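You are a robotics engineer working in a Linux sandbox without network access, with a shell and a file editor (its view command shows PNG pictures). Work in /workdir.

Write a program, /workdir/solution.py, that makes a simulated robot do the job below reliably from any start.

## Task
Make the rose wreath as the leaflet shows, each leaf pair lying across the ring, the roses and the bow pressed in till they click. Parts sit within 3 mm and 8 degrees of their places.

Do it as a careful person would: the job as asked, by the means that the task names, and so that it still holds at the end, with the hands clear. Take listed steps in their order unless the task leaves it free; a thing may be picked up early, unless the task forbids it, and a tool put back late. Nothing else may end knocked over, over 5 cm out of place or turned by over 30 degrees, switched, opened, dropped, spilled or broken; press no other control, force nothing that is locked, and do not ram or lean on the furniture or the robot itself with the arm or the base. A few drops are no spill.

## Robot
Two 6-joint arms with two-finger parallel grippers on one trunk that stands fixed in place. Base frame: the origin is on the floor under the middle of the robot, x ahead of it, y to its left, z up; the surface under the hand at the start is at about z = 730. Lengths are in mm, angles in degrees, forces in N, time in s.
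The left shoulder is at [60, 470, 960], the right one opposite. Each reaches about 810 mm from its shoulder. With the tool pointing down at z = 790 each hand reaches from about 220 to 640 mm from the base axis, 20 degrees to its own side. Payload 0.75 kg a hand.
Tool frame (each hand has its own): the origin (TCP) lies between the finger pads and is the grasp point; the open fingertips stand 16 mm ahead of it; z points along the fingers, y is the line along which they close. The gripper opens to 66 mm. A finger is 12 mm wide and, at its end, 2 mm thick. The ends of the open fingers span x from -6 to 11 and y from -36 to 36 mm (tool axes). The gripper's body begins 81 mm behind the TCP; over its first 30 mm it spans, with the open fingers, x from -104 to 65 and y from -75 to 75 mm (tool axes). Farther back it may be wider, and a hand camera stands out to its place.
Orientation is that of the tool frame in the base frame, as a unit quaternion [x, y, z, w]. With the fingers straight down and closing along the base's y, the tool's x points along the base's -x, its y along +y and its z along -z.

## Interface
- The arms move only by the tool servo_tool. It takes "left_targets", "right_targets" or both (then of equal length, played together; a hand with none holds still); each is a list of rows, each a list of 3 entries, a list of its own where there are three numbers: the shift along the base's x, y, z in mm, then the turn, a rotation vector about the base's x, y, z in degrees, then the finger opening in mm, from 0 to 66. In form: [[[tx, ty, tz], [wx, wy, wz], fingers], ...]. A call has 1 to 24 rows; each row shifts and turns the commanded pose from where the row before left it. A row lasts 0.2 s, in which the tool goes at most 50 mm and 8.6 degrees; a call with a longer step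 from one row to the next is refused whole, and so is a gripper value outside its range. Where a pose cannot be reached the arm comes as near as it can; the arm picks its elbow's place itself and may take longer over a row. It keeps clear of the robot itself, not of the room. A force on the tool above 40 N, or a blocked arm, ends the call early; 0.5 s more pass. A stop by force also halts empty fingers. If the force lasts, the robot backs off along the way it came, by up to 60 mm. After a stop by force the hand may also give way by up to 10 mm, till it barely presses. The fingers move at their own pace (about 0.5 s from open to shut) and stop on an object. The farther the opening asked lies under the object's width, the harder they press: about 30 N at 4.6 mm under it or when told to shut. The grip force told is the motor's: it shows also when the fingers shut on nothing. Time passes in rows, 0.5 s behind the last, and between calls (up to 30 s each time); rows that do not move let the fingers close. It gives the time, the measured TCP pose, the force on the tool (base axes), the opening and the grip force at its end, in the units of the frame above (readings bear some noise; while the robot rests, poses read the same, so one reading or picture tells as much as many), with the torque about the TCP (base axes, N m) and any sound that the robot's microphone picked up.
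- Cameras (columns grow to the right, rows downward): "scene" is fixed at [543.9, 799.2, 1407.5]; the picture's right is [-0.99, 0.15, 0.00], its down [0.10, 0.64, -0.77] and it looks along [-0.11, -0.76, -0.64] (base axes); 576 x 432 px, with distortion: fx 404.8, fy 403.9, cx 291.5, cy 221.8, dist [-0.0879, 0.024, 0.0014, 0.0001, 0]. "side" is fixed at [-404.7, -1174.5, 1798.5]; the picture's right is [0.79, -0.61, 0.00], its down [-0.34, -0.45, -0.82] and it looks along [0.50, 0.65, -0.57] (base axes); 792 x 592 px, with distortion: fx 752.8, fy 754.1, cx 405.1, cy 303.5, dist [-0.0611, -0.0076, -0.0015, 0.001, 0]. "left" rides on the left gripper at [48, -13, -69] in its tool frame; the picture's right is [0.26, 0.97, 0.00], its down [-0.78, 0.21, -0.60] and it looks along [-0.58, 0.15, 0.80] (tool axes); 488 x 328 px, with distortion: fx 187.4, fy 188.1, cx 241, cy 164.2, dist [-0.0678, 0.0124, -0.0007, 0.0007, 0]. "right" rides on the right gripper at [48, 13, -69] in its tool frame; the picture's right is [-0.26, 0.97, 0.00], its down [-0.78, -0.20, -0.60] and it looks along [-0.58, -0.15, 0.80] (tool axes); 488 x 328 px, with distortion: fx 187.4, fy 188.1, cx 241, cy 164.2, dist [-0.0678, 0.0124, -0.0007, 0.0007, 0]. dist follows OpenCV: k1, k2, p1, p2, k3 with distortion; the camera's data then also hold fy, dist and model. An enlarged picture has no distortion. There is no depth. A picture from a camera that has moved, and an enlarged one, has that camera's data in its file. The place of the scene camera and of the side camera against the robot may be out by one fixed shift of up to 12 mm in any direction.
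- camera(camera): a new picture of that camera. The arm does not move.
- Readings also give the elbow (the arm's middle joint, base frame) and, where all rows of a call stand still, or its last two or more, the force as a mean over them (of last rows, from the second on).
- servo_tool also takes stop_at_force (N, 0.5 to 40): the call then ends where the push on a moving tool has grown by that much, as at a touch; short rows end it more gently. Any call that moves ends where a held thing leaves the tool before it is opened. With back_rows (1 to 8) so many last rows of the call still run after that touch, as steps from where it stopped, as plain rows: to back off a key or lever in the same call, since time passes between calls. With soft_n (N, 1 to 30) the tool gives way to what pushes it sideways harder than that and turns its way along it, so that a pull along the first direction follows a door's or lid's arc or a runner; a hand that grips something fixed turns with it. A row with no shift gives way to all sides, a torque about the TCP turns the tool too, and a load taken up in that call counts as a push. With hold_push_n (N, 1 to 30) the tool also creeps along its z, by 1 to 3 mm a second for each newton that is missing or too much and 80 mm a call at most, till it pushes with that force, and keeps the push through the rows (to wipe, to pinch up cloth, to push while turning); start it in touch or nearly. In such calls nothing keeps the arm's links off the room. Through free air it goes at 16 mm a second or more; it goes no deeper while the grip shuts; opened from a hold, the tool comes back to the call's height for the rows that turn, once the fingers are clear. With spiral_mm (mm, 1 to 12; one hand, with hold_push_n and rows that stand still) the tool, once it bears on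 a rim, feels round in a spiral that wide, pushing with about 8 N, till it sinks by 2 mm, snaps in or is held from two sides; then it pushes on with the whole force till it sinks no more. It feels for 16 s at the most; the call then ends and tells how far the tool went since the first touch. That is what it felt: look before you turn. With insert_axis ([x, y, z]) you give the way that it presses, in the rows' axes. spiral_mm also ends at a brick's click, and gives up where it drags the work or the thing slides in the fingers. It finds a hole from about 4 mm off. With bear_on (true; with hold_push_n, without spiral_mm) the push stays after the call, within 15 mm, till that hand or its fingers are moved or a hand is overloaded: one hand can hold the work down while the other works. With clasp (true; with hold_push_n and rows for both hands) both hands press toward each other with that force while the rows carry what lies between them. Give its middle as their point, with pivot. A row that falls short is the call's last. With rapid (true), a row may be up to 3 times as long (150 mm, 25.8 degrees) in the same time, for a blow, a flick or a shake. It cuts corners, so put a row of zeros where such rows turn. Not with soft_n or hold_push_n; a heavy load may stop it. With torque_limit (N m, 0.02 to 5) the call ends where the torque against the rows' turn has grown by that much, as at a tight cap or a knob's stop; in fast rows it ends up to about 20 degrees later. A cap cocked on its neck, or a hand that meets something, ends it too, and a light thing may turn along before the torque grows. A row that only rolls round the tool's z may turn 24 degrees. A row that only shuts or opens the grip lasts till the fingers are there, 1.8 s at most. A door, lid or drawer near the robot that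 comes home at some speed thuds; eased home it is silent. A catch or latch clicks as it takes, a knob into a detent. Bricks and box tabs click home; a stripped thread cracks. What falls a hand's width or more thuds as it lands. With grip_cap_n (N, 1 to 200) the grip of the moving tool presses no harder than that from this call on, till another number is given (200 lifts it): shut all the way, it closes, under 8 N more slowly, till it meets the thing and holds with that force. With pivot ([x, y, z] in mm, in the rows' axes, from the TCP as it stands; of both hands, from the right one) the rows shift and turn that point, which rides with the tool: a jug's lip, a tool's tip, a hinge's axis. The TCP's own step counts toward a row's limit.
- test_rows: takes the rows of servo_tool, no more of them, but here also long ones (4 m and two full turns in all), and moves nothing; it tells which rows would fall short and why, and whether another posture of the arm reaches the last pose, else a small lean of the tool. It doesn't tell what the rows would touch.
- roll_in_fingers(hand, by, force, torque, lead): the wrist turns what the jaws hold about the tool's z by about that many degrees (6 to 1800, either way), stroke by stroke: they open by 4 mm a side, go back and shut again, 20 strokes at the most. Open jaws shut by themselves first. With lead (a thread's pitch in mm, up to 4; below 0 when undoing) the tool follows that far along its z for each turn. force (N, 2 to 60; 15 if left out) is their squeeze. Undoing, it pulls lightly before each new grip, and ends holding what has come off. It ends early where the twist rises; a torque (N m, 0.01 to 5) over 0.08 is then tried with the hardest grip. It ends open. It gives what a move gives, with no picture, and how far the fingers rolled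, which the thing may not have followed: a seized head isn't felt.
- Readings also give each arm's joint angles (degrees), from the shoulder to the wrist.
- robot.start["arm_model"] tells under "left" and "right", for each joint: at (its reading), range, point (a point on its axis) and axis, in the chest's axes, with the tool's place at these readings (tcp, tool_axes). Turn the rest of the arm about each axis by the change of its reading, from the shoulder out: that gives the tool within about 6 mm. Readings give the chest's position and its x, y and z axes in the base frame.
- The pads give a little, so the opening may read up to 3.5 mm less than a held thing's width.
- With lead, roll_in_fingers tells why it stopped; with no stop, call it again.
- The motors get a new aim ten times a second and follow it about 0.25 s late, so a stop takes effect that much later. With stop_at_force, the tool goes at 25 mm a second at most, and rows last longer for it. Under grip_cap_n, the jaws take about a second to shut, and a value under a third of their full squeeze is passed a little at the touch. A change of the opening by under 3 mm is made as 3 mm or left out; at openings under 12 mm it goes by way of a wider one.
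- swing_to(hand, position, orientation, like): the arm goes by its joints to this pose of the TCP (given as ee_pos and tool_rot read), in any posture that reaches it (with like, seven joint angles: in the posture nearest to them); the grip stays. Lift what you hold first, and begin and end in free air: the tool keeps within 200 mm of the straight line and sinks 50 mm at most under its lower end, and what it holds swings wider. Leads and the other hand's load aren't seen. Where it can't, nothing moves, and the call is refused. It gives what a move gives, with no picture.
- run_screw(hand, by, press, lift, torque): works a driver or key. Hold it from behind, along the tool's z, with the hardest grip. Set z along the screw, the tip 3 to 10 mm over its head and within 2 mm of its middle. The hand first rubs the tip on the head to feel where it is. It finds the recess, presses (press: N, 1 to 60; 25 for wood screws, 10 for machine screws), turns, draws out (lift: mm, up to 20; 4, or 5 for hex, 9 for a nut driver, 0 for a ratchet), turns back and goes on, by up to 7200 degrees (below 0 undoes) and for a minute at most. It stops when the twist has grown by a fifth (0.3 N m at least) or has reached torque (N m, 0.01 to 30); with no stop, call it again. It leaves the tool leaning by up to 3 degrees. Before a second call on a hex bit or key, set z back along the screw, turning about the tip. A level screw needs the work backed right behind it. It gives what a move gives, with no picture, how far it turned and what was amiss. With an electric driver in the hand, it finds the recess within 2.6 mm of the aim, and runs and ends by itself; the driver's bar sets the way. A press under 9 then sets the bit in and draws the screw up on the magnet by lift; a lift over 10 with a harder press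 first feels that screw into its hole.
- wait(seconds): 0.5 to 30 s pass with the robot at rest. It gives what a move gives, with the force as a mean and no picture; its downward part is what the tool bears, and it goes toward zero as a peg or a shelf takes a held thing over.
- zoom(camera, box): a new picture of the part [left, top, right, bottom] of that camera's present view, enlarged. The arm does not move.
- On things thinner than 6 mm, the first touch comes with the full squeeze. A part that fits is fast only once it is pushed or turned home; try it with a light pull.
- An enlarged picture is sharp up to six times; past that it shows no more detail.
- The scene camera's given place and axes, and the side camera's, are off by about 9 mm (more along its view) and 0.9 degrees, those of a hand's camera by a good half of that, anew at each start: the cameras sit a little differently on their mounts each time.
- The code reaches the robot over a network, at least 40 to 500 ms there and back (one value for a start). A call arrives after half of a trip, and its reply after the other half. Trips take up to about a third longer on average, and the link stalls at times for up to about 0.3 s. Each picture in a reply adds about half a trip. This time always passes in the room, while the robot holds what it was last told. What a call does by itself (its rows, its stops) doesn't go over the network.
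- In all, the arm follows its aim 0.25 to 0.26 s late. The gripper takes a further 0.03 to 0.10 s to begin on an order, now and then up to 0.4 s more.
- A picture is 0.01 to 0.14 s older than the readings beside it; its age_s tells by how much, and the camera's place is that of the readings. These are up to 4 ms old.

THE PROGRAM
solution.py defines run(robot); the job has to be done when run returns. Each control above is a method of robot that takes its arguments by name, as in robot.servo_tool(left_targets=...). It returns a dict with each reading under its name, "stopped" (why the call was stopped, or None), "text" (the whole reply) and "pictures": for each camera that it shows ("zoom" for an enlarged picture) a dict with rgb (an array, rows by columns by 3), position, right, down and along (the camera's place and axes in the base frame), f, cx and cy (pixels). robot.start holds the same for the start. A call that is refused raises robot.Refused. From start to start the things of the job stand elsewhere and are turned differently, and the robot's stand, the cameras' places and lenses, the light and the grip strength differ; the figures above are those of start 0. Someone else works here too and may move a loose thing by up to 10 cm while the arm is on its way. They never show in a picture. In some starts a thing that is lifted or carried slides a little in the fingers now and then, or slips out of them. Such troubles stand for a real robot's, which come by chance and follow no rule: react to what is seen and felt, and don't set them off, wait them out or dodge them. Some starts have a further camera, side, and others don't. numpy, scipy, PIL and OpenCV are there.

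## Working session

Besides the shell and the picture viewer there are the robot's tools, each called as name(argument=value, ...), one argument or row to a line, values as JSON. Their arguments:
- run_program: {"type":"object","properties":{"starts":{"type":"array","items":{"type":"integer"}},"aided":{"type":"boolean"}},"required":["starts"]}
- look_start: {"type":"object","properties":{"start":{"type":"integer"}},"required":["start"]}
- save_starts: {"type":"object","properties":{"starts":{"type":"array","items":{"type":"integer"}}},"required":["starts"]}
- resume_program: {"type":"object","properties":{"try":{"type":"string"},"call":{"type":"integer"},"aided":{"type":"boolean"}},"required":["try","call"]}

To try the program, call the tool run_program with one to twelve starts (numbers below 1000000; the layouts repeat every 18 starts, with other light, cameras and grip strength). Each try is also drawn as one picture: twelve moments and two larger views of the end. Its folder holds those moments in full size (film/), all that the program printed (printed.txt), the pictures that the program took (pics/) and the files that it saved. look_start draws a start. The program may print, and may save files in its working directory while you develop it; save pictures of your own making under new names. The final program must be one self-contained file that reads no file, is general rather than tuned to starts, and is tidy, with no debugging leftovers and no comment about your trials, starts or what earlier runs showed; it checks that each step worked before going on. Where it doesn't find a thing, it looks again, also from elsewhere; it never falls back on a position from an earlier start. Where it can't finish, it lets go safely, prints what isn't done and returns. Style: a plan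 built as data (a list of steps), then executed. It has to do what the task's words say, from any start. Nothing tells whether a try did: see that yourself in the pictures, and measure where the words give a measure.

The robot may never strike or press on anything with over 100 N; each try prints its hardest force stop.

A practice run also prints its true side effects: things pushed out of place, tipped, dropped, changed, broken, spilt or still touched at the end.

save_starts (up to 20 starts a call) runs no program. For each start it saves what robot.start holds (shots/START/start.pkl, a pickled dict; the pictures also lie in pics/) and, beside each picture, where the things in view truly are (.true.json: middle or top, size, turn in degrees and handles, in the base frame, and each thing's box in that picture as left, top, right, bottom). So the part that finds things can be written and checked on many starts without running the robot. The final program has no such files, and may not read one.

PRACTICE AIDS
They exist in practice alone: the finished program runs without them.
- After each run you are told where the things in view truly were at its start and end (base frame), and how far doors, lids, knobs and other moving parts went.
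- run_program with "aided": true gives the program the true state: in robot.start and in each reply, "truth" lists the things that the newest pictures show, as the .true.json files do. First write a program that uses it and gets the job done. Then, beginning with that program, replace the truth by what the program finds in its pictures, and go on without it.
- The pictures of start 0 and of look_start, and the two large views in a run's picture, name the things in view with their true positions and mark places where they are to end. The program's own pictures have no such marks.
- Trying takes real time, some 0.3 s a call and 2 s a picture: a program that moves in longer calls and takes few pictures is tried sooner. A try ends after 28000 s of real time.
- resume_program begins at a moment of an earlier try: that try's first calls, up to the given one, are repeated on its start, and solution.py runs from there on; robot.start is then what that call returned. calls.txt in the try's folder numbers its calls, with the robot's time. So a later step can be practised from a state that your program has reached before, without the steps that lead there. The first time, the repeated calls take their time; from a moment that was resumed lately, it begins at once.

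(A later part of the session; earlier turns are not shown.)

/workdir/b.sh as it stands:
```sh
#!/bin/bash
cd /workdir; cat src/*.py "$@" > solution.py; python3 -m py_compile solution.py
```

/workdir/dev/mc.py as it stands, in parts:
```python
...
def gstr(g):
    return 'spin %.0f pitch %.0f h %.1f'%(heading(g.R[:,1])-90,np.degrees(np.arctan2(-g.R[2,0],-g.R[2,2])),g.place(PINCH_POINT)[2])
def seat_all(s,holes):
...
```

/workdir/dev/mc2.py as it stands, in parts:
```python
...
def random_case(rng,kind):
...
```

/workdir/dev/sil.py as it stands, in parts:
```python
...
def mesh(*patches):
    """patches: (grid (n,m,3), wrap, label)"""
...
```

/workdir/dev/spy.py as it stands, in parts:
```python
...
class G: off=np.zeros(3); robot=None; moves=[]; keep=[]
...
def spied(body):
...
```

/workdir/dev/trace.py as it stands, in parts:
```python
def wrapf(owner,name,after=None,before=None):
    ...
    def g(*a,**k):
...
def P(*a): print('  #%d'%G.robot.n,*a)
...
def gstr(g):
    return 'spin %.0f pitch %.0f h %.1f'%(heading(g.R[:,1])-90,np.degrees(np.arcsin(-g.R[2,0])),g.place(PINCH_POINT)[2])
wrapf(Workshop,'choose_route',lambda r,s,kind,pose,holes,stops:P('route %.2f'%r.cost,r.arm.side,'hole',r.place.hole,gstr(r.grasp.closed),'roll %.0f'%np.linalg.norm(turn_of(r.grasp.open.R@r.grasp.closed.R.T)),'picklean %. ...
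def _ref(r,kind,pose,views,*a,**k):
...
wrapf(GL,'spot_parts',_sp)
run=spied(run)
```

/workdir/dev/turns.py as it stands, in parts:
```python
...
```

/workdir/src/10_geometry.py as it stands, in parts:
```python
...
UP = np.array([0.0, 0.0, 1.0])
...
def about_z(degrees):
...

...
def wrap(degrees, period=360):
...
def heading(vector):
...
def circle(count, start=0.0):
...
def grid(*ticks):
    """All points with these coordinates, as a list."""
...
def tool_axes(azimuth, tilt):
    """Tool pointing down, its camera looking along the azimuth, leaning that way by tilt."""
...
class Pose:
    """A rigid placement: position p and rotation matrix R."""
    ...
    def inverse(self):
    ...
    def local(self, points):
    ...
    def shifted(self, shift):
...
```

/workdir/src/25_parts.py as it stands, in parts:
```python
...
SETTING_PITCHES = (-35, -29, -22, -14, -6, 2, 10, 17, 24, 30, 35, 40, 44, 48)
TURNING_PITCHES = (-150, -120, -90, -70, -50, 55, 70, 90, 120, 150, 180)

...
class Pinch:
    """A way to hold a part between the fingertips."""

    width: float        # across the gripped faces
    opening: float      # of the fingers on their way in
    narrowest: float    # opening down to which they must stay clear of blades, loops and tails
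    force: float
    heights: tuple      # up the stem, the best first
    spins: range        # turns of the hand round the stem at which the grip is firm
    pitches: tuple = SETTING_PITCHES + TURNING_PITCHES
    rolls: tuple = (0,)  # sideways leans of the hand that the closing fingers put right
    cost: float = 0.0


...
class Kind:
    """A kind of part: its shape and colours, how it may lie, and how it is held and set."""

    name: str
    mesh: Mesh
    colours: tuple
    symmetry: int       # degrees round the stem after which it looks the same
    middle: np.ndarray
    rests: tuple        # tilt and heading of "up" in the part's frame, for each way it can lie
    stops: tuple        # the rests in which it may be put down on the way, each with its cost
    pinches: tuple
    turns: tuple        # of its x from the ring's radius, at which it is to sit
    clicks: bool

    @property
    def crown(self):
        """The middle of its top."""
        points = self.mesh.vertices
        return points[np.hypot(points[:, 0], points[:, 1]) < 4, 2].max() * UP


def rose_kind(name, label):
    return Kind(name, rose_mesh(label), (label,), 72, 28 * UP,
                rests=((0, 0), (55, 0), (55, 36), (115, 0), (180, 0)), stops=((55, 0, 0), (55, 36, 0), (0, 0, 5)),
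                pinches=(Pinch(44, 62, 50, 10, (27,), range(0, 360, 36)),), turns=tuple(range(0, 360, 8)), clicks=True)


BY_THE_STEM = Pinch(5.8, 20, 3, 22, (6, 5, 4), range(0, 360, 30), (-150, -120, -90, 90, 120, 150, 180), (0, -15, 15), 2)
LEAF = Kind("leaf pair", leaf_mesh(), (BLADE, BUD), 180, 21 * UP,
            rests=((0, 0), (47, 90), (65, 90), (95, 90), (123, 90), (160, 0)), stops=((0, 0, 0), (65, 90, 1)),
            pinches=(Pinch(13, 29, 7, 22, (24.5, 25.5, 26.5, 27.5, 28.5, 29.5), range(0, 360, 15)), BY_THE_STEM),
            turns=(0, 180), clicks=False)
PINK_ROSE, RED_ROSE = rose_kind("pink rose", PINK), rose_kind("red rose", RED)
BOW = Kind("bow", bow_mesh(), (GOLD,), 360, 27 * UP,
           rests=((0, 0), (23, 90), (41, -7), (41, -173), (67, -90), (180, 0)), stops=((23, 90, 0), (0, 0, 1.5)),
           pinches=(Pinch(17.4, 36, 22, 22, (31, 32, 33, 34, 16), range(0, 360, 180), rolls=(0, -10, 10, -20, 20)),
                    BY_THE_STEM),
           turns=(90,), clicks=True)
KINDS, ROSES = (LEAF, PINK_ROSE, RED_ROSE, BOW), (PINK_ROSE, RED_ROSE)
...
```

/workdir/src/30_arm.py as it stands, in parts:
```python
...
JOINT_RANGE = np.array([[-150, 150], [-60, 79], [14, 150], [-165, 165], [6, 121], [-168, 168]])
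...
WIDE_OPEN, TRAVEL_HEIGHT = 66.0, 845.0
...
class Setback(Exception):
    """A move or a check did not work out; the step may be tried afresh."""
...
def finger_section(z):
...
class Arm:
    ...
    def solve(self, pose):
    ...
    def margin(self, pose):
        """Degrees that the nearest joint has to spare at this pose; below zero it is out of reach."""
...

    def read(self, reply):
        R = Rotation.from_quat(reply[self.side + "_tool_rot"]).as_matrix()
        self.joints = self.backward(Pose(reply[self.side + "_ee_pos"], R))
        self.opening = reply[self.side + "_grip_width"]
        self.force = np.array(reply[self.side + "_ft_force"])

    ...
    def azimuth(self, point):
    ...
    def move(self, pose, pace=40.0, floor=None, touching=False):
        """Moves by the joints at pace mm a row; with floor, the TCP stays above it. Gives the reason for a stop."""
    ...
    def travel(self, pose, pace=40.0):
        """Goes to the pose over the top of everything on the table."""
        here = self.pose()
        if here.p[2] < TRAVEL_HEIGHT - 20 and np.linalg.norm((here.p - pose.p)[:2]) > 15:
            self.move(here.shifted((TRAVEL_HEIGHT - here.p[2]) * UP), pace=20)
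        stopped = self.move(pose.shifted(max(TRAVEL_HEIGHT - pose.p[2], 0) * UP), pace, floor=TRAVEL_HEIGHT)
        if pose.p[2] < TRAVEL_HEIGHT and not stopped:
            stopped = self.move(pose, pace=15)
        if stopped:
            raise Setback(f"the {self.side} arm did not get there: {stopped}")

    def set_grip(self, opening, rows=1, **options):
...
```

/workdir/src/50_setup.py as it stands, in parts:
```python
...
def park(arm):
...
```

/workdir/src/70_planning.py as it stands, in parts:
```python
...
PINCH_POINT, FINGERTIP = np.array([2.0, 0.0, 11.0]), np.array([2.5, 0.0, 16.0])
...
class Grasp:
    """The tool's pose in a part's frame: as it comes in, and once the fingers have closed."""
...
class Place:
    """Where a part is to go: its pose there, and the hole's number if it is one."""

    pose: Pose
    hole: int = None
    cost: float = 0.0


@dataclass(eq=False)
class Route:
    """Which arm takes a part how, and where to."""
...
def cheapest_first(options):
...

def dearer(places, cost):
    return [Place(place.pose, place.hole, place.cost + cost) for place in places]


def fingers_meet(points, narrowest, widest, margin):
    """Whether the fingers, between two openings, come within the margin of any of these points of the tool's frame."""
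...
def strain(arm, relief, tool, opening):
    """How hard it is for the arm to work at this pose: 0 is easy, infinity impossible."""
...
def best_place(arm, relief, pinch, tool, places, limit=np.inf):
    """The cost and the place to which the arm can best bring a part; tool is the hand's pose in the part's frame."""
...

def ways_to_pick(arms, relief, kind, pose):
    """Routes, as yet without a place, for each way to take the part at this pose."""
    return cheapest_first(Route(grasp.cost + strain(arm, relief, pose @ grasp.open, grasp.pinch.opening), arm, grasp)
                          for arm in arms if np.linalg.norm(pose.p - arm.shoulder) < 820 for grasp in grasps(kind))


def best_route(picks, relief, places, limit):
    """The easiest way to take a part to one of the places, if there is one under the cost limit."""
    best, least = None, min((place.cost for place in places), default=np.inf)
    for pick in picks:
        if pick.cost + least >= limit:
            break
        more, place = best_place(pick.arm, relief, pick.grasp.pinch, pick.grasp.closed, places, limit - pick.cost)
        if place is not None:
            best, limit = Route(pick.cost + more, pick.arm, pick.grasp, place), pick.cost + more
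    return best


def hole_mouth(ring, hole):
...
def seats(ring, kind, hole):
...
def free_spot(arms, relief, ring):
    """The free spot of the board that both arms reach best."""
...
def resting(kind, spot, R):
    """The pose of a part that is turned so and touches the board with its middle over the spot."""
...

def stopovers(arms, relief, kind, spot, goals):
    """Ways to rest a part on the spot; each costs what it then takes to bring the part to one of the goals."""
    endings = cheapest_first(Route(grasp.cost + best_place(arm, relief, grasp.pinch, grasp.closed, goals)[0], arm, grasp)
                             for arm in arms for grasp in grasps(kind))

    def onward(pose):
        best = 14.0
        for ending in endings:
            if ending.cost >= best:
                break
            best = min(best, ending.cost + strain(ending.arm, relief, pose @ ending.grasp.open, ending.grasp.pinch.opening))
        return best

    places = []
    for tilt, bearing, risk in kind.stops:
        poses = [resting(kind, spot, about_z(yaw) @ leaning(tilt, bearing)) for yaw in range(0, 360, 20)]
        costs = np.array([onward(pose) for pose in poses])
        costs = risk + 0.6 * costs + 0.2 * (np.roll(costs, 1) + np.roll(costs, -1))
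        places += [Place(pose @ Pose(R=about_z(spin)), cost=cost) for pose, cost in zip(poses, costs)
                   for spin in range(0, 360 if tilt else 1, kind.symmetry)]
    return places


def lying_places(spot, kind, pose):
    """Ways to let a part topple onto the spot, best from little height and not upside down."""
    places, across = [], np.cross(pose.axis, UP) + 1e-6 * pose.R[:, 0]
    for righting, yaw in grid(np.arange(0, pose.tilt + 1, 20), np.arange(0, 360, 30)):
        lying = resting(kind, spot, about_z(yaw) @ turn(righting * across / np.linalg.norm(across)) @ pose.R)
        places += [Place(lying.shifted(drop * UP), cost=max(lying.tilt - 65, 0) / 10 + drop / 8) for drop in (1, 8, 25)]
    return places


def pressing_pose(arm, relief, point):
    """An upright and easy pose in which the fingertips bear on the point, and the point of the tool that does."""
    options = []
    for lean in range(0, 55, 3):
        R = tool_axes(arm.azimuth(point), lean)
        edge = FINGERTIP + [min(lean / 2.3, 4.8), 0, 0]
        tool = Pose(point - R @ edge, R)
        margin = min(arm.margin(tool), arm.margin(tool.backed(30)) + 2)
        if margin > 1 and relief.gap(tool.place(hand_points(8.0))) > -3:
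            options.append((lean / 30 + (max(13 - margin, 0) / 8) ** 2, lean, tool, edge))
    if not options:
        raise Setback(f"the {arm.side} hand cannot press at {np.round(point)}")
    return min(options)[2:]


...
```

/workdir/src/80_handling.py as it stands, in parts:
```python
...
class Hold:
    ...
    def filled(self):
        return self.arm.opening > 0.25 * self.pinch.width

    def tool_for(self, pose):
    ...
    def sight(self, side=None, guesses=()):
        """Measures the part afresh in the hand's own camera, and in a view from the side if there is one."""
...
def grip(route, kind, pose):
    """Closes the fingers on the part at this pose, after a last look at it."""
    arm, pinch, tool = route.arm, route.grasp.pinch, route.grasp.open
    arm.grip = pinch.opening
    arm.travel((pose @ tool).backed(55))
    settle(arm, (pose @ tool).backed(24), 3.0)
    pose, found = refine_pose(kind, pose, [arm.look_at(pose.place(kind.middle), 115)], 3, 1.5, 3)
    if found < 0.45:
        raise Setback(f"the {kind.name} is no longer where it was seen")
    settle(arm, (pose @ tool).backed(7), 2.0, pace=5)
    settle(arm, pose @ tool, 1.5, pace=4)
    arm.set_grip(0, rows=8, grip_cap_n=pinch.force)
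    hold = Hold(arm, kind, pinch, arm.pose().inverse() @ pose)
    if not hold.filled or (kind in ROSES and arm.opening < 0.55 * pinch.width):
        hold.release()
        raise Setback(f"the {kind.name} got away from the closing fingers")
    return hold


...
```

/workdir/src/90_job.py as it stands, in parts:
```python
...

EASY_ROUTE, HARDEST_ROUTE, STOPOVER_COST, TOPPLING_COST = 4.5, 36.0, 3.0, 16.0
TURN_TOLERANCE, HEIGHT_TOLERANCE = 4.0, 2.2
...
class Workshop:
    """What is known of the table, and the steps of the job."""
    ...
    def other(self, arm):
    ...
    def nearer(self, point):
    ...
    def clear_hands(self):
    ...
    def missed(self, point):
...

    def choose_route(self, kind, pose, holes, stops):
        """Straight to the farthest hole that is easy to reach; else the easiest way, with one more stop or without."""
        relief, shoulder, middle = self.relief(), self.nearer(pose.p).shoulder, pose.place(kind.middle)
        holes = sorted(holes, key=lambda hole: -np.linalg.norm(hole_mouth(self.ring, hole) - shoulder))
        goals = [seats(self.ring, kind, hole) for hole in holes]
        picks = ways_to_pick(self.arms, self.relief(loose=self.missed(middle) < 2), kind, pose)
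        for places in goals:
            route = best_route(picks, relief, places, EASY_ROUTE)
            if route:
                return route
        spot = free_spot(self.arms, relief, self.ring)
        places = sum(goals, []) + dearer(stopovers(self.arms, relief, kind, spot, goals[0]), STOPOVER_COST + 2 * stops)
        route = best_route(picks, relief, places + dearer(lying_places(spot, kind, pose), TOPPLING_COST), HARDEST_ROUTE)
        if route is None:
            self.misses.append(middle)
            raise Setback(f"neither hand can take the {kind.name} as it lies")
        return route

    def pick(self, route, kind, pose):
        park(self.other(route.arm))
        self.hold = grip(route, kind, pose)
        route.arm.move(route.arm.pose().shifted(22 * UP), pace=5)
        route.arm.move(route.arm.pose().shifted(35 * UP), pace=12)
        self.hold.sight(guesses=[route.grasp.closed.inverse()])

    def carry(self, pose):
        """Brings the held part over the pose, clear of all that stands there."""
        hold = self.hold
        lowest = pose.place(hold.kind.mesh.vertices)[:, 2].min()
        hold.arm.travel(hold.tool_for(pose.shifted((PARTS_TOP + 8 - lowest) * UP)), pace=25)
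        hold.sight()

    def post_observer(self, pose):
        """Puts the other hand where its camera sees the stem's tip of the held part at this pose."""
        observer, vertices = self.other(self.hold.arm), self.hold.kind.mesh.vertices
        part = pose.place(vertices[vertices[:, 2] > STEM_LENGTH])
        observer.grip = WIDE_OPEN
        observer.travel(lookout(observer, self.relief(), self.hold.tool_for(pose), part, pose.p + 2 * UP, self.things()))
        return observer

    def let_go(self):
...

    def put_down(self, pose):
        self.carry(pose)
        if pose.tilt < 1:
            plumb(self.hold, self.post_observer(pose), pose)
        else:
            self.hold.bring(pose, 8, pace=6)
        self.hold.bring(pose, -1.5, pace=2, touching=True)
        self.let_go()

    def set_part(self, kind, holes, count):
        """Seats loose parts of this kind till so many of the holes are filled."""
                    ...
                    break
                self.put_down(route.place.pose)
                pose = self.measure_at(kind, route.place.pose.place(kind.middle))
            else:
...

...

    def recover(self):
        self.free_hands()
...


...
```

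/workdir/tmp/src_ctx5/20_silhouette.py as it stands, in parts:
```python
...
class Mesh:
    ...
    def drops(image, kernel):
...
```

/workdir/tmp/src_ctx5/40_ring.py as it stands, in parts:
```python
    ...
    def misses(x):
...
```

```bash
cd /workdir; awk -F'#' '{n=$2+0; if (n>=112 && n<=132) print}' runs/031_start10/log.txt | cut -c1-230; echo; awk -F'#' '{n=$2+0; if (n>=160 && n<=176) print}' runs/031_start8/log.txt | cut -c1-230; echo; awk -F'#' '{n=$2+0; if (n>=180 && n<=196) print}' runs/031_start6/log.txt | cut -c1-230; echo;  awk -F'#' '{n=$2+0; if (n>=748 && n<=766) print}' runs/031_start4/log.txt | cut -c1-230; echo; grep -B4 "there is no" runs/031_start12/log.txt | cut -c1-330; grep -B3 "neither" runs/031_start10/log.txt | cut -c1-230
```

```text
  #112 recognise 0.94 tip [ 679.9 -306.5  735.8] c [ 679.9 -306.3  752.3] yaw -1.9 tilt 0.6 TRUE leaf [ 681.2 -305.2  752. ] yaw 178.0 tilt 0
  #112 colours True [  8.3 -10.  -10.   -9.9]
  #112 route 2.61 right hole 12 spin -150 pitch -29 h 25.5 roll 0 picklean 29 margins 13 7 [ 593.6 -131.4  739. ] tilt 0 w 13
  #115 settle 3.0 calls 1 [-1.2 -1.  -1.9]
  #116 refine 0.93 d [-0.7  0.   0.5] tip [ 679.1 -306.6  736.3] c [ 679.2 -306.3  752.8] yaw -1.9 tilt 1.0 TRUE leaf [ 681.2 -305.2  752. ] yaw 178.0 tilt 0
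  #119 settle 2.0 calls 3 [-0.5  0.4  0.4]
  #121 settle 1.5 calls 2 [ 0.1  0.4 -0.9]
  #125 sight f 0.75 0.74 g 6.4 sq 0.01 dheld [-1.  -0.4 -0.4] [ 2.1  7.9 -5.3] off [0. 0. 0.] tip [ 679.7 -304.8  792.4] c [ 677.8 -305.6  808.8] yaw 4.5 tilt 7.1 TRUE leaf [ 679.2 -305.2  809. ] yaw -172.0 tilt 17
  #130 sight f 0.84 g 6.4 sq 0.02 dheld [ 3.5  0.4 -1.1] [-0.2  8.7 -0. ] off [0. 0. 0.] tip [ 590.2 -134.7  789.6] c [ 588.2 -133.6  805.9] yaw -50.6 tilt 7.9 TRUE leaf [ 588.2 -133.2  804. ] yaw 134.0 tilt 9
  #130 lookout [-15.  302.9 134.2] margin 10
  #131 move stopped right out of reach

  #164 settle 3.0 calls 2 [0.8 0.1 0.7]
  #165 refine 0.93 d [0.  0.2 0. ] tip [557.7  -1.5 739.9] c [557.7  -1.5 756.4] yaw -176.5 tilt 0.2 TRUE leaf [558.   -1.4 755. ] yaw 4.0 tilt 0
  #170 settle 2.0 calls 5 [ 0.7 -0.4  0.2]

  #180 recognise 0.93 tip [ 358.  -209.3  735.8] c [ 358.  -209.1  752.3] yaw 164.4 tilt 0.6 TRUE leaf [ 357.8 -209.   752. ] yaw -16.0 tilt 0
  #180 colours True [  8.2 -10.  -10.  -10. ]
  #180 route 4.40 right hole 12 spin -90 pitch 35 h 27.5 roll 0 picklean 35 margins 21 6 [568.1 -30.1 739. ] tilt 0 w 13
  #184 settle 3.0 calls 2 [-0.6  0.7 -1. ]
  #185 refine 0.85 d [-0.  -0.3  0.2] tip [ 357.9 -209.5  736. ] c [ 357.9 -209.4  752.5] yaw 164.8 tilt 0.3 TRUE leaf [ 357.8 -209.   752. ] yaw -16.0 tilt 0
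  #186 settle 2.0 calls 1 [-0.3 -1.4 -0.7]
  #188 settle 1.5 calls 2 [ 0.4 -0.8 -0.2]

  #748 refine 0.86 d [-0.1 -0.1 -0.7] tip [425.5 538.9 730.9] c [426.2 539.2 750.4] yaw 31.4 tilt 0.2 TRUE pink [425.1 538.  750. ] yaw -44.0 tilt 0
  #751 settle 2.0 calls 3 [-1.  -0.6 -0.8]
  #752 settle 1.5 calls 1 [-0.2  0.1 -0.1]

calibrate the left arm
set leaf pair 1 of 7
  #75 survey [('leaf', [353.0, -256.0], 0.89), ('leaf', [385.0, -394.0], 1.03), ('leaf', [451.0, -307.0], 0.65), ('leaf', [489.0, -490.0], 1.2), ('leaf', [524.0, -371.0], 0.97), ('leaf', [595.0, -394.0], 0.97), ('leaf', [638.0, -295.0], 0.85), ('pink', [401.0, 223.0], 1.19), ('pink', [400.0, 306.0], 1.18), ('pink', [451.0, 394.0
  #80 recognise 0.04 tip [ 385.4 -226.4  790.1] c [ 371.8 -223.4  781.3] yaw -101.5 tilt 122.2 TRUE leaf [ 388.8 -179.2  745. ] yaw 40.0 tilt 65
  setback: there is no leaf pair where one was expected
--
  #801 PRESS True right lean 3 TRUE red  [ 524.8 -151.2  759. ] yaw 16.0 tilt 0
  #802 refine 0.89 d [-0.2 -0.1 -0.1] tip [ 524.3 -151.9  739.3] c [ 523.5 -151.7  758.8] yaw 163.5 tilt 0.3 TRUE red  [ 524.8 -151.2  759. ] yaw 16.0 tilt 0
set bow 1 of 1
  #809 recognise 0.16 tip [483.2 139.5 725.8] c [489.1 139.3 747.1] yaw -126.8 tilt 51.2 TRUE ribb [495.8 130.8 747. ] yaw -46.0 tilt 22
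  setback: there is no bow where one was expected
  #651 PUTDOWN [531.2 -53.2 736. ] tilt 0
  #657 recognise 0.85 tip [533.3 -56.3 737.6] c [540.6 -69.8 749.5] yaw 72.3 tilt 54.2 TRUE pink [540.2 -71.2 748. ] yaw -139.0 tilt 55
  #657 colours True [-10.    8.8  -9.2 -10. ]
  setback: neither hand can take the pink rose as it lies
```

```bash
cd /workdir; python3 dev/turns.py runs/029_start* runs/031_start* | cut -c1-220; awk -F'#' '{n=$2+0; if (n>=150 && n<=260) print}' runs/031_start8/log.txt | grep -v "sight f\|bring\|eyelet\|colours" | cut -c1-200 | head -40
```

```text
029_start1 #175 hole 0 spin 15 pitch -22 h 24.5 twist 0.0 sink 5.9 -> err 6
029_start1 #194 hole 0 spin 15 pitch -22 h 24.5 twist -4.7 sink 0.0 -> err 1
029_start1 #234 hole 4 spin -15 pitch -22 h 24.5 twist 0.0 sink 3.5 -> err -17
029_start1 #250 hole 4 spin -15 pitch -22 h 24.5 twist 16.9 sink 0.0 -> err 0
029_start15 #163 hole 0 spin 15 pitch -22 h 24.5 twist 0.0 sink 5.1 -> err 4
029_start15 #176 hole 0 spin 15 pitch -22 h 24.5 twist -4.9 sink 0.0 -> err 0
029_start2 #102 hole 4 spin -30 pitch -29 h 25.5 twist 0.0 sink 5.3 -> err -5
029_start2 #118 hole 4 spin -30 pitch -29 h 25.5 twist 5.0 sink 0.0 -> err 1
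029_start2 #294 hole 2 spin -90 pitch 40 h 27.5 twist 0.0 sink 2.0 -> err 4
029_start2 #308 hole 2 spin -90 pitch 40 h 27.5 twist -5.4 sink 0.0 -> err 1
029_start2 #425 hole 0 spin 30 pitch 44 h 25.5 twist 0.0 sink 5.2 -> err 21
029_start2 #455 hole 0 spin 30 pitch 44 h 25.5 twist -41.4 sink 0.0 -> err -30
029_start2 #507 hole 0 spin 30 pitch 44 h 25.5 twist 28.1 sink 0.0 -> err -4
029_start2 #522 hole 0 spin 30 pitch 44 h 25.5 twist 8.1 sink 0.0 -> err 15
029_start2 #537 hole 0 spin 30 pitch 44 h 25.5 twist -11.1 sink 0.0 -> err 13
029_start2 #559 hole 0 spin 30 pitch 44 h 25.5 twist -13.8 sink 0.0 -> err 3
029_start2 #623 hole 8 spin -75 pitch 35 h 28.5 twist 0.0 sink 5.9 -> err 3
029_start2 #1257 hole 7 spin 0 pitch -22 h 33.0 twist 0.0 sink 5.5 -> err 4
029_start7 #251 hole 8 spin 0 pitch -14 h 24.5 twist 0.0 sink 5.2 -> err 4
029_start7 #266 hole 8 spin 0 pitch -14 h 24.5 twist -4.8 sink 0.0 -> err 0
031_start4 #413 hole 12 spin 0 pitch -35 h 24.5 twist 3.0 sink 3.9 -> err -9
031_start4 #429 hole 12 spin 0 pitch -35 h 24.5 twist 8.1 sink 0.0 -> err 9
031_start4 #451 hole 12 spin 0 pitch -35 h 24.5 twist -7.4 sink 0.0 -> err -10
031_start4 #468 hole 12 spin 0 pitch -35 h 24.5 twist 7.3 sink 0.0 -> err -1
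031_start5 #446 hole 0 spin 0 pitch -14 h 24.5 twist 1.8 sink 3.6 -> err -4
031_start5 #461 hole 0 spin 0 pitch -14 h 24.5 twist 4.5 sink 0.0 -> err -1
031_start8 #154 hole 0 spin 30 pitch -35 h 25.5 twist -5.1 sink 0.7 -> err 4
031_start8 #217 hole 0 spin 30 pitch -35 h 25.5 twist -6.9 sink 0.0 -> err 10
031_start8 #241 hole 0 spin 30 pitch -35 h 25.5 twist -14.8 sink 0.0 -> err 5
031_start8 #259 hole 0 spin 30 pitch -35 h 25.5 twist -3.4 sink 0.0 -> err -2
031_start8 #490 hole 10 spin -90 pitch -35 h 26.5 twist 4.7 sink 0.0 -> err -1
  #154 twist -5.1 sink 0.7 [558.   -2.  739.9] F [-1.8 -3.1  1.6]
  #158 refine 0.93 d [-2.5 -0.3 -0.7] tip [557.7  -1.8 739.9] c [557.6  -1.7 756.4] yaw -176.5 tilt 0.3 TRUE leaf [558.   -1.4 755. ] yaw 4.0 tilt 0
  #164 settle 3.0 calls 2 [0.8 0.1 0.7]
  #165 refine 0.93 d [0.  0.2 0. ] tip [557.7  -1.5 739.9] c [557.7  -1.5 756.4] yaw -176.5 tilt 0.2 TRUE leaf [558.   -1.4 755. ] yaw 4.0 tilt 0
  #170 settle 2.0 calls 5 [ 0.7 -0.4  0.2]
  #181 track [0. 0. 0.] 0.0
  #196 survey [('leaf', [274.0, -300.0], 0.3), ('leaf', [343.0, -431.0], 0.94), ('leaf', [479.0, -298.0], 0.61), ('leaf', [515.0, -384.0], 0.8), ('leaf', [561.0, 0.0], 0.75), ('leaf', [585.0, -313.0],
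  #201 recognise 0.87 tip [557.   -1.  739.3] c [557.2  -1.5 755.8] yaw 5.1 tilt 2.0 TRUE leaf [558.   -1.4 755. ] yaw 5.0 tilt 0
  #205 refine 0.85 d [ 0.4  0.6 -0.3] tip [557.7  -1.2 739. ] c [557.7  -1.1 755.5] yaw 4.8 tilt 0.3 TRUE leaf [558.   -1.4 755. ] yaw 5.0 tilt 0
  #209 settle 3.0 calls 1 [-1.5 -0.3 -2.5]
  #210 refine 0.78 d [0.2 0.1 0.2] tip [557.8  -1.2 739.2] c [557.9  -1.1 755.7] yaw 4.6 tilt 0.4 TRUE leaf [558.   -1.4 755. ] yaw 5.0 tilt 0
  #212 settle 2.0 calls 2 [ 0.6 -0.1 -0. ]
  #213 settle 1.5 calls 1 [0.1 0.3 0.9]
  #217 twist -6.9 sink 0.0 [558.2  -1.1 739.9] F [-4.2 -6.7  2.2]
  #221 refine 0.82 d [ 1.7 -0.6 -1. ] tip [559.8  -2.1 738.9] c [559.8  -2.2 755.4] yaw 9.6 tilt 0.2 TRUE leaf [559.   -2.4 755. ] yaw 10.0 tilt 0
  #226 settle 3.0 calls 2 [ 0.1 -1.2 -1.3]
  #227 refine 0.82 d [-0.4  0.2  0.1] tip [559.4  -2.1 739. ] c [559.4  -2.  755.5] yaw 9.6 tilt 0.4 TRUE leaf [559.   -2.4 755. ] yaw 10.0 tilt 0
  #231 settle 2.0 calls 4 [ 0.6 -0.5  1.3]
  #236 settle 1.5 calls 5 [ 0.2 -1.5 -2.8]
  #241 twist -14.8 sink 0.0 [562.1  -2.3 741.9] F [-5.5 -6.   1.6]
  #245 refine 0.85 d [-0.3  2.2 -2.9] tip [560.6   0.1 738.9] c [560.6   0.3 755.4] yaw 3.9 tilt 0.8 TRUE leaf [560.   -0.4 755. ] yaw 5.0 tilt 0
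  #249 settle 3.0 calls 1 [-1.8 -0.2 -0.6]
  #250 refine 0.93 d [-0.3 -0.5  0.8] tip [560.4  -0.3 739.7] c [560.4  -0.2 756.2] yaw 4.4 tilt 0.5 TRUE leaf [560.   -0.4 755. ] yaw 5.0 tilt 0
  #255 settle 2.0 calls 5 [0.9 1.2 1.7]
  #256 settle 1.5 calls 1 [ 0.   0.2 -0.5]
  #259 twist -3.4 sink 0.0 [559.9   0.2 739.4] F [-6.4 -6.1  1.6]
```

```bash
cd /workdir; mkdir -p tmp/src_ctx7 && cp src/*.py tmp/src_ctx7/; grep -n "surface" src/20_silhouette.py; sed -n 1,40p src/20_silhouette.py; grep -h "sight f" runs/031_start*/log.txt runs/029_start*/log.txt | grep -o " g [0-9.]*" | awk '{printf "%d\n",$2}' | sort -n | uniq -c | tr '\n' ';'
```

```text
20:        self.surface = (blend @ self.vertices[self.faces]).reshape(-1, 3)
# ---------------------------------------------------------------- silhouette fitting

class Mesh:
    """Quads made from patches (grid of points, closed round, label)."""

    def __init__(self, *patches):
        vertices, faces, labels, count = [], [], [], 0
        for points, closed, label in patches:
            rows, columns = points.shape[:2]
            i, j = np.mgrid[:rows - 1, :columns if closed else columns - 1]
            k = (j + 1) % columns
            quads = np.stack([i * columns + j, i * columns + k, (i + 1) * columns + k, (i + 1) * columns + j], -1)
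            vertices.append(points.reshape(-1, 3))
            faces.append(quads.reshape(-1, 4) + count)
            labels.append(np.full(i.size, label))
            count += rows * columns
        self.vertices, self.faces, self.labels = map(np.concatenate, (vertices, faces, labels))
        u, v = grid(*[np.linspace(0, 1, 4)] * 2).T
        blend = np.c_[(1 - u) * (1 - v), u * (1 - v), u * v, (1 - u) * v]
        self.surface = (blend @ self.vertices[self.faces]).reshape(-1, 3)


def draw(view, points, faces):
    """For each pixel the number (from 1) of the nearest face, and each face's depth."""
    corners = np.clip(np.round(view.pixels(points) * 16), -1e6, 1e6).astype(np.int32)[faces]
    depths = points[faces, 2]
    depth, ahead = depths.mean(1), depths.min(1) > 3
    numbers = np.zeros(view.rgb.shape[:2], np.uint16)
    for i in np.argsort(-depth):
        if ahead[i]:
            cv2.fillConvexPoly(numbers, corners[i], int(i) + 1, 8, 4)
    return numbers, depth


def outline(view, points, mesh, labels):
    """Per label: pixels on the mesh's visible outline, their outward normals and their faces."""
    numbers, depth = draw(view, points, mesh.faces)
    label_at, depth = np.r_[0, mesh.labels][numbers], np.r_[np.inf, depth]
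    height, width = numbers.shape
    for label in labels:
      2 0;      9 4;      7 5;    503 6;      2 7;     62 17;      3 18;      1 24;      2 26;      2 27;      6 29;    194 30;     47 31;      1 38;     20 41;    142 42;     31 43;
```

```bash
cd /workdir; python3 - <<'E'
import re
def sub(f,a,b,n=1):
    s=open(f).read(); assert s.count(a)>=1,(f,a); open(f,'w').write(s.replace(a,b) if n==0 else s.replace(a,b,n))
f='src/25_parts.py'
sub(f,'TURNING_PITCHES = (-150, -120, -90, -70, -50, 55, 70, 90, 120, 150, 180)','TURNING_PITCHES = (-150, -135, -120, -105, -90, -70, -50, 55, 70, 90, 105, 120, 135, 150, 180)')
sub(f,'''    opening: float      # of the fingers on their way in
    narrowest: float    # opening down to which they must stay clear of blades, loops and tails
    force: float
    heights: tuple      # up the stem, the best first
    spins: range        # turns of the hand round the stem at which the grip is firm
''','''    opening: float      # of the fingers on their way in
    least: float        # opening under which they have lost the part
    force: float
    narrowest: float = 0.0  # opening down to which they must stay clear of blades, loops and tails
    heights: tuple = ()     # up the stem, the best first
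    spins: range = ()       # turns of the hand round the stem at which the grip is firm
''')
sub(f,'''    rolls: tuple = (0,)  # sideways''','''    rolls: tuple = (0,)     # sideways''')
sub(f,'''    pinches: tuple
    turns''','''    pinches: tuple
    handles: tuple      # points at which it may be snatched out of a tight place
    turns''')
sub(f,'''pinches=(Pinch(44, 62, 50, 10, (27,), range(0, 360, 36)),), turns=tuple(range(0, 360, 8)), clicks=True)''',
'''pinches=(Pinch(44, 62, 22, 10, 50, (27,), range(0, 360, 36)),), handles=((0, 0, 26),),
                turns=tuple(range(0, 360, 8)), clicks=True)''')
sub(f,'rests=((0, 0), (55, 0), (55, 36), (115, 0), (180, 0))','rests=((0, 0), (55, 0), (55, 36), (115, 0), (166, 0))')
sub(f,'''BY_THE_STEM = Pinch(5.8, 20, 3, 22, (6, 5, 4), range(0, 360, 30), (-150, -120, -90, 90, 120, 150, 180), (0, -15, 15), 2)''',
'''BY_THE_STEM = Pinch(5.8, 20, 1.5, 22, 3, (6, 5, 4), range(0, 360, 30),
                    pitches=(-150, -135, -120, -90, 90, 120, 135, 150, 180), rolls=(0, -15, 15), cost=2)''')
sub(f,'''pinches=(Pinch(13, 29, 7, 22, (24.5, 25.5, 26.5, 27.5, 28.5, 29.5), range(0, 360, 15)), BY_THE_STEM),
            turns''','''pinches=(Pinch(13, 29, 3.2, 22, 7, (24.5, 25.5, 26.5, 27.5, 28.5, 29.5), range(0, 360, 15)), BY_THE_STEM),
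            handles=((0, 0, 24), (20, 0, 19.5), (-20, 0, 19.5)), turns''')
sub(f,'''Pinch(17.4, 36, 22, 22, (31''','''Pinch(17.4, 36, 4.4, 22, 22, (31''')
sub(f,'''           turns=(90,), clicks=True)''','''           handles=((0, 0, 27), (22, 0, 29.6), (-22, 0, 29.6)), turns=(90,), clicks=True)''')

f='src/70_planning.py'
sub(f,'''    hole: int = None
    cost: float = 0.0
''','''    hole: int = None
    cost: float = 0.0
    topples: bool = False
''')
sub(f,'''def dearer(places, cost):
    return [Place(place.pose, place.hole, place.cost + cost) for place in places]


''','')
sub(f,'''def best_route(picks''','''def snatch(kind, R, handle, depth):
    """The grasp that closes on all there is of a part across this point, which lies depth mm ahead of the TCP.

    It is the dearer the more the part bulges beside the fingers; None if the part is too wide there.
    """
    x, y, z = Pose(handle - R @ [2, 0, depth], R).local(kind.mesh.surface).T
    x0, x1, _, _ = finger_section(z)
    gripped, beside = (y[(z < 16 + more) & (x0 - more < x) & (x < x1 + more)] for more in (1, 6))
    if len(gripped) == 0 or np.ptp(gripped) > 50:
        return None
    width = np.ptp(gripped)
    tool = Pose(handle - R @ [2, -(gripped.min() + gripped.max()) / 2, depth], R)
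    cost = min(np.ptp(beside) - width, 12) / 3 + ((depth - 11) / 4) ** 2 + np.linalg.norm(handle - kind.middle) / 10
    return Grasp(cost, Pinch(width, 2 * round(width / 2) + 12, 0.3 * width - 4, 10), tool, tool)


def ways_to_snatch(arms, relief, kind, pose):
    """Routes, as yet without a place, that take hold of the part anyhow, only to get it out of where it lies."""
    routes = []
    for arm in in_range(arms, pose.p):
        for lean, roll, depth in grid((0, 15, 30, 45), range(0, 360, 15), (11, 14, 17)):
            R = pose.R.T @ tool_axes(arm.azimuth(pose.p), lean) @ about_z(roll)
            routes += [Route(grasp.cost + strain(arm, relief, pose @ grasp.open, grasp.pinch.opening), arm, grasp)
                       for grasp in (snatch(kind, R, np.array(handle), depth) for handle in kind.handles) if grasp]
    return cheapest_first(routes)


def best_route(picks''')
sub(f,'''def ways_to_pick(arms''','''def in_range(arms, point):
    return [arm for arm in arms if np.linalg.norm(point - arm.shoulder) < 820]


def ways_to_pick(arms''')
sub(f,'for arm in arms if np.linalg.norm(pose.p - arm.shoulder) < 820 for grasp','for arm in in_range(arms, pose.p) for grasp')
sub(f,'''def stopovers(arms, relief, kind, spot, goals):
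    """Ways to rest a part on the spot; each costs what it then takes to bring the part to one of the goals."""''',
'''def stopovers(arms, relief, kind, spot, goals, toll):
    """Ways to rest a part on the spot; each costs the toll and what it then takes to bring the part to a goal."""''')
sub(f,'costs = risk + 0.6','costs = toll + risk + 0.6')
s=open(f).read()
a=s.index('def lying_places'); b=s.index('def pressing_pose')
s=s[:a]+'''def toppling_places(kind, spot, tool):
    """Ways to let a part topple onto the spot, best from little height and right way up.

    tool is the hand's pose in the part's frame.
    """
    places = []
    for lean in (0, 15, -15, 30, -30, 40, -40, 48, -48, 55, -55):
        lying = resting(kind, spot, tool_axes(0, lean) @ tool.R.T).shifted(-spot)
        cost = np.interp(lying.tilt, (60, 85, 100, 180), (0, 2, 9, 10))
        places += [Place(Pose(spot + drop * UP, about_z(yaw)) @ lying, cost=cost + drop / 8, topples=True)
                   for yaw, drop in grid(range(0, 360, 30), (2, 10, 25))]
    return places


def toppling_route(picks, relief, kind, spot, limit):
    """The easiest way to take a part and let it topple onto the spot, if there is one under the cost limit."""
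    best = None
    for pick in picks:
        if pick.cost >= limit:
            break
        route = best_route([pick], relief, toppling_places(kind, spot, pick.grasp.closed), limit)
        if route:
            best, limit = route, route.cost
    return best


'''+s[b:]
open(f,'w').write(s)

f='src/80_handling.py'
sub(f,'return self.arm.opening > 0.25 * self.pinch.width','return self.arm.opening > self.pinch.least')
sub(f,'if not hold.filled or (kind in ROSES and arm.opening < 0.55 * pinch.width):','if not hold.filled:')

f='src/90_job.py'
s=open(f).read()
a=s.index('    def choose_route'); b=s.index('    def carry')
s=s[:a]+'''    def choose_route(self, kind, pose, holes, stops):
        """Straight to the farthest hole that is easy to reach; else the easiest way, with one more stop or without."""
        relief, shoulder, middle = self.relief(), self.nearer(pose.p).shoulder, pose.place(kind.middle)
        holes = sorted(holes, key=lambda hole: -np.linalg.norm(hole_mouth(self.ring, hole) - shoulder))
        goals = [seats(self.ring, kind, hole) for hole in holes]
        surroundings = self.relief(loose=self.missed(middle) < 2)
        picks = ways_to_pick(self.arms, surroundings, kind, pose)
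        for places in goals:
            route = best_route(picks, relief, places, EASY_ROUTE)
            if route:
                return route
        spot = free_spot(self.arms, relief, self.ring)
        places = sum(goals, []) + stopovers(self.arms, relief, kind, spot, goals[0], STOPOVER_COST + 2 * stops)
        route = best_route(picks, relief, places, HARDEST_ROUTE)
        limit = (route.cost if route else HARDEST_ROUTE) - TOPPLING_COST
        if limit > 0:
            picks = cheapest_first(picks + ways_to_snatch(self.arms, surroundings, kind, pose))
            route = toppling_route(picks, relief, kind, spot, limit) or route
        if route is None:
            self.misses.append(middle)
            raise Setback(f"neither hand can take the {kind.name} as it lies")
        return route

    def pick(self, route, kind, pose):
        park(self.other(route.arm))
        self.hold = grip(route, kind, pose)
        route.arm.move(route.arm.pose().shifted(22 * UP), pace=5)
        route.arm.move(route.arm.pose().shifted(35 * UP), pace=12)
        if not route.place.topples:
            self.hold.sight(guesses=[route.grasp.closed.inverse()])

'''+s[b:]
s=s.replace('''    def put_down(self, pose):''','''    def topple(self, tool):
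        """Brings the hand to this pose and lets the held part fall over."""
        arm = self.hold.arm
        arm.travel(tool.shifted(50 * UP), pace=25)
        arm.move(tool, pace=5, touching=True)
        self.let_go()

    def put_down(self, pose):''')
s=s.replace('''                self.put_down(route.place.pose)
''','''                if route.place.topples:
                    self.topple(route.place.pose @ route.grasp.closed)
                else:
                    self.put_down(route.place.pose)
''')
a=s.index('        hold = self.hold\n        if hold is not None and hold.filled'); b=s.index('    def recover')
s=s[:a]+'''        hold = self.hold
        if hold is not None:
            park(self.other(hold.arm))
            relief, tool = self.relief(), hold.held.inverse()
            places = toppling_places(hold.kind, free_spot(self.arms, relief, self.ring), tool)
            _, place = best_place(hold.arm, relief, hold.pinch, tool, places)
            if place is not None and hold.arm.opening > min(hold.pinch.least, 1.5):
                self.topple(place.pose @ tool)
            else:
                self.let_go()
        self.clear_hands()

'''+s[b:]
s=s.replace('HARDEST_ROUTE, STOPOVER_COST, TOPPLING_COST = 4.5, 36.0,','HARDEST_ROUTE, STOPOVER_COST, TOPPLING_COST = 4.5, 44.0,')
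open(f,'w').write(s)

f='src/30_arm.py'
sub(f,'''        stopped = self.move(pose.shifted(max(TRAVEL_HEIGHT - pose.p[2], 0) * UP), pace, floor=TRAVEL_HEIGHT)
''','''        over = pose.shifted(max(TRAVEL_HEIGHT - pose.p[2], 0) * UP)
        stopped = self.move(self.within_reach(over) if self.margin(pose) > -3 else over, pace, floor=TRAVEL_HEIGHT)
''')
sub(f,'''            self.move(here.shifted((TRAVEL_HEIGHT - here.p[2]) * UP), pace=20)''','''            self.move(self.within_reach(here.shifted((TRAVEL_HEIGHT - here.p[2]) * UP)), pace=20)''')
sub(f,'''    def read(self, reply):''','''    def within_reach(self, pose):
        """The pose, or what the joints' ranges leave of it."""
        return self.pose(np.clip(self.solve(pose), *JOINT_RANGE.T))

    def read(self, reply):''')
E
cat > tmp/t3.py <<'E'
exec(open('/workdir/dev/mc2.py').read())
kind=[LEAF,PINK_ROSE,BOW][int(sys.argv[1])]; rng=np.random.default_rng(1); bad=0; N=120; out=[]
for i in range(N):
    s,pose,rest,touch=random_case(rng,kind)
    picks=ways_to_pick(s.arms,s.relief(),kind,pose)
    if not picks:
        bad+=1; t=time.time(); sn=ways_to_snatch(s.arms,s.relief(),kind,pose)
        d='NONE'
        if sn:
            r=sn[0]; T=pose@r.grasp.open; h=r.grasp.open.local(np.array(kind.handles,float)); k=np.argmin(np.abs(h[:,0]-2)+np.abs(h[:,1])/9)
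            d='%.1f (%.1f) n%d w %.0f lean %.0f depth %.0f handle %d closing-vs-axis %.0f %.1fs'%(r.cost,r.grasp.cost,len(sn),r.grasp.pinch.width,180-T.tilt,h[k,2],k,wrap(heading(T.R[:,1])-heading(pose.axis),180),time.time()-t)
        out.append((rest,s.ring.local(pose.place(kind.middle))[:2].round().tolist(),round(heading(pose.axis)),s.ring.p[:2].tolist(),d))
print(kind.name,'no pick',bad,'of',N,'no snatch',sum(o[-1]=='NONE' for o in out))
for o in [o for o in out if o[-1]=='NONE']+[o for o in out if o[-1]!='NONE'][:12]: print('  ',*o)
E
(python3 tmp/t3.py 0 > tmp/o0.txt & python3 tmp/t3.py 1 > tmp/o1.txt; wait; python3 tmp/t3.py 2 > tmp/o2.txt); cat tmp/o[012].txt
```

```text
leaf pair no pick 12 of 120 no snatch 1
   (65, 90) [123.0, -48.0] 149 [519.0, 100.0] NONE
   (65, 90) [-131.0, -3.0] 24 [419.0, -50.0] 3.8 (3.6) n65 w 42 lean 0 depth 11 handle 1 closing-vs-axis 54 1.0s
   (65, 90) [124.0, -95.0] 36 [469.0, 0.0] 4.6 (3.0) n43 w 5 lean 30 depth 14 handle 2 closing-vs-axis -1 0.8s
   (47, 90) [-114.0, -60.0] 37 [519.0, 50.0] 3.6 (1.3) n355 w 31 lean 30 depth 14 handle 0 closing-vs-axis -17 1.0s
   (65, 90) [91.0, 124.0] -97 [469.0, -100.0] 4.8 (3.2) n39 w 3 lean 30 depth 14 handle 2 closing-vs-axis 8 0.9s
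   (123, 90) [-88.0, -311.0] 105 [419.0, -50.0] 6.3 (6.0) n18 w 42 lean 0 depth 11 handle 2 closing-vs-axis 63 0.4s
   (123, 90) [49.0, 2.0] -160 [419.0, -50.0] 3.4 (3.0) n111 w 7 lean 15 depth 14 handle 2 closing-vs-axis 10 0.9s
   (65, 90) [133.0, 67.0] 1 [469.0, 0.0] 4.7 (2.9) n35 w 4 lean 30 depth 14 handle 1 closing-vs-axis -5 0.8s
   (65, 90) [80.0, -197.0] -144 [519.0, -50.0] 4.1 (2.7) n87 w 14 lean 0 depth 11 handle 2 closing-vs-axis -13 0.4s
   (95, 90) [105.0, -199.0] -114 [519.0, 100.0] 4.0 (2.0) n78 w 28 lean 30 depth 14 handle 0 closing-vs-axis 45 0.4s
   (123, 90) [34.0, -324.0] 6 [469.0, 0.0] 2.7 (2.5) n79 w 12 lean 0 depth 11 handle 1 closing-vs-axis -2 0.4s
   (65, 90) [84.0, -252.0] 77 [419.0, -50.0] 2.9 (2.6) n60 w 14 lean 0 depth 11 handle 2 closing-vs-axis -13 0.4s
pink rose no pick 48 of 120 no snatch 3
   (55, 0) [148.0, -20.0] 82 [519.0, 100.0] NONE
   (165, 0) [141.0, 29.0] 146 [469.0, 0.0] NONE
   (55, 18) [-38.0, -35.0] 25 [419.0, 100.0] NONE
   (55, 36) [11.0, 311.0] -44 [519.0, -50.0] 0.2 (0.2) n81 w 38 lean 0 depth 11 handle 0 closing-vs-axis 51 0.2s
   (55, 0) [94.0, 242.0] 33 [519.0, -50.0] 1.0 (0.4) n66 w 36 lean 15 depth 11 handle 0 closing-vs-axis 42 0.2s
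   (55, 0) [109.0, -96.0] 130 [519.0, -50.0] 2.5 (1.5) n11 w 33 lean 30 depth 14 handle 0 closing-vs-axis -39 0.2s
   (55, 36) [36.0, 389.0] 133 [419.0, 100.0] 0.7 (0.7) n57 w 36 lean 0 depth 11 handle 0 closing-vs-axis 48 0.2s
   (55, 0) [-56.0, 4.0] -142 [519.0, 50.0] 3.0 (1.0) n15 w 32 lean 15 depth 14 handle 0 closing-vs-axis 8 0.3s
   (55, 36) [81.0, 237.0] 52 [519.0, 50.0] 0.8 (0.2) n113 w 40 lean 0 depth 11 handle 0 closing-vs-axis -58 0.2s
   (55, 0) [-31.0, 241.0] 122 [469.0, 0.0] 0.2 (0.2) n56 w 42 lean 0 depth 11 handle 0 closing-vs-axis 70 0.2s
   (55, 36) [132.0, 96.0] 81 [519.0, 50.0] 2.6 (0.8) n33 w 35 lean 30 depth 14 handle 0 closing-vs-axis 5 0.2s
   (55, 0) [-5.0, 389.0] 47 [519.0, -50.0] 0.2 (0.2) n63 w 37 lean 0 depth 11 handle 0 closing-vs-axis -51 0.2s
   (55, 36) [-65.0, 318.0] -117 [419.0, -50.0] 0.2 (0.2) n57 w 41 lean 0 depth 11 handle 0 closing-vs-axis -64 0.2s
   (55, 36) [-156.0, -52.0] -75 [419.0, -50.0] 0.3 (0.2) n35 w 40 lean 0 depth 11 handle 0 closing-vs-axis -57 0.4s
   (55, 0) [12.0, -58.0] -85 [469.0, 0.0] 3.5 (1.0) n29 w 33 lean 30 depth 14 handle 0 closing-vs-axis 52 0.4s
bow no pick 24 of 120 no snatch 0
   (67, -90) [-94.0, 314.0] 119 [469.0, 0.0] 4.8 (3.0) n23 w 46 lean 15 depth 17 handle 0 closing-vs-axis 17 0.5s
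   (67, -90) [107.0, 150.0] -58 [419.0, 100.0] 0.5 (0.5) n254 w 36 lean 0 depth 11 handle 0 closing-vs-axis 4 0.6s
   (41, -7) [132.0, 96.0] 38 [519.0, 50.0] 3.6 (2.5) n103 w 22 lean 30 depth 11 handle 1 closing-vs-axis -35 0.5s
   (67, -90) [65.0, 443.0] -39 [419.0, 100.0] 0.0 (0.0) n221 w 36 lean 0 depth 11 handle 0 closing-vs-axis 6 0.6s
   (67, -90) [-165.0, 395.0] 90 [519.0, -50.0] 0.0 (0.0) n191 w 36 lean 0 depth 11 handle 0 closing-vs-axis 3 0.5s
   (67, -90) [-149.0, 30.0] -36 [419.0, 100.0] 0.7 (0.6) n52 w 36 lean 0 depth 14 handle 0 closing-vs-axis 6 1.1s
   (67, -90) [-145.0, -118.0] 168 [519.0, 50.0] 0.2 (0.1) n435 w 35 lean 0 depth 11 handle 0 closing-vs-axis 2 1.0s
   (67, -90) [-122.0, 320.0] 29 [519.0, 50.0] 0.7 (0.7) n52 w 43 lean 0 depth 11 handle 0 closing-vs-axis -19 0.6s
   (23, 90) [125.0, 55.0] 19 [519.0, 50.0] 6.8 (4.2) n42 w 32 lean 30 depth 11 handle 1 closing-vs-axis -69 0.6s
   (67, -90) [99.0, 291.0] -25 [469.0, 0.0] 1.2 (1.2) n139 w 45 lean 0 depth 11 handle 0 closing-vs-axis -24 0.6s
   (67, -90) [117.0, 191.0] 148 [519.0, 50.0] 1.7 (0.6) n129 w 45 lean 15 depth 14 handle 0 closing-vs-axis -6 0.5s
   (67, -90) [138.0, 430.0] 28 [469.0, 0.0] 0.1 (0.0) n244 w 36 lean 0 depth 11 handle 0 closing-vs-axis -3 0.6s
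```

```bash
cd /workdir; python3 - <<'E'
s=open('dev/trace.py').read()
s=s.replace("""    return 'spin %.0f pitch %.0f h %.1f'%(heading(g.R[:,1])-90,np.degrees(np.arcsin(-g.R[2,0])),g.place(PINCH_POINT)[2])""",
"""    return 'spin %.0f pitch %.0f h %.1f'%(heading(g.R[:,1])-90,np.degrees(np.arctan2(-g.R[2,0],-g.R[2,2])),g.place(PINCH_POINT)[2])""")
s=s.replace("""'tilt %.0f w %.0f'%(r.place.pose.tilt,r.grasp.pinch.width)))""",
"""'tilt %.0f w %.0f'%(r.place.pose.tilt,r.grasp.pinch.width),'TOPPLE'*r.place.topples,'SNATCH %.1f at %s cva %.0f'%(r.grasp.cost,r.grasp.open.place(PINCH_POINT),wrap(heading((pose@r.grasp.open).R[:,1])-heading(pose.axis),180)) if not r.grasp.pinch.heights else ''))""")
s=s.replace("run=spied(run)","""wrapf(Workshop,'topple',lambda r,s,tool:P('TOPPLED g',G.g0),lambda s,tool:setattr(G,'g0',s.hold.arm.opening))
run=spied(run)""")
open('dev/trace.py','w').write(s)
E
cat > dev/torture.py <<'E'
ATTEMPTS=60
G.drops={LEAF:[0,0,0,1,0,1,0,1,0,1],PINK_ROSE:[1,1,0,1,1,0,1,0,1],RED_ROSE:[1,0,1,1],BOW:[1,1,1]}
_seat=Workshop.seat
def seat(s,hole):
    hold=s.hold; todo=G.drops[hold.kind]
    if not todo or not todo.pop(0): return _seat(s,hole)
    if not hasattr(G,'rng'): G.rng=np.random.default_rng(int(abs(s.link.start['left_ee_pos'][0])*10))
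    rng=G.rng; sign=-1 if hold.kind is LEAF else 1
    for _ in range(100):
        at=circle(1,rng.uniform(0,360))[0]*125*np.sqrt(rng.random()) if rng.random()<0.5 else np.array([rng.uniform(-130,110),sign*rng.uniform(120,400),0])
        p=s.ring.place(at); p[2]=787
        _,place=best_place(hold.arm,s.relief(),hold.pinch,hold.held.inverse(),[Place(Pose(p,about_z(a))) for a in range(0,360,20)])
        if place: break
    hold.arm.travel(hold.tool_for(place.pose),pace=25)
    s.hold=None; hold.arm.set_grip(hold.pinch.opening,rows=4)
    raise Setback('DROPPED on purpose at %s'%at[:2].round())
Workshop.seat=seat
E
cat > dev/r.sh <<'E'
#!/bin/bash
# recovery story of a log
grep -E "recognise|route|setback|TOPPLED|^set |END|Error|not done|made|heard: [^s]|move stopped" $1/log.txt | sed -E 's/tip \[[^]]*\] c //; s/ +/ /g; s/margins ([-0-9]+ [-0-9]+) \[[^]]*\]/m \1/' | cut -c1-${2:-170}
E
chmod +x dev/r.sh; ./b.sh dev/spy.py dev/trace.py dev/torture.py
```

```text
(no output)
```

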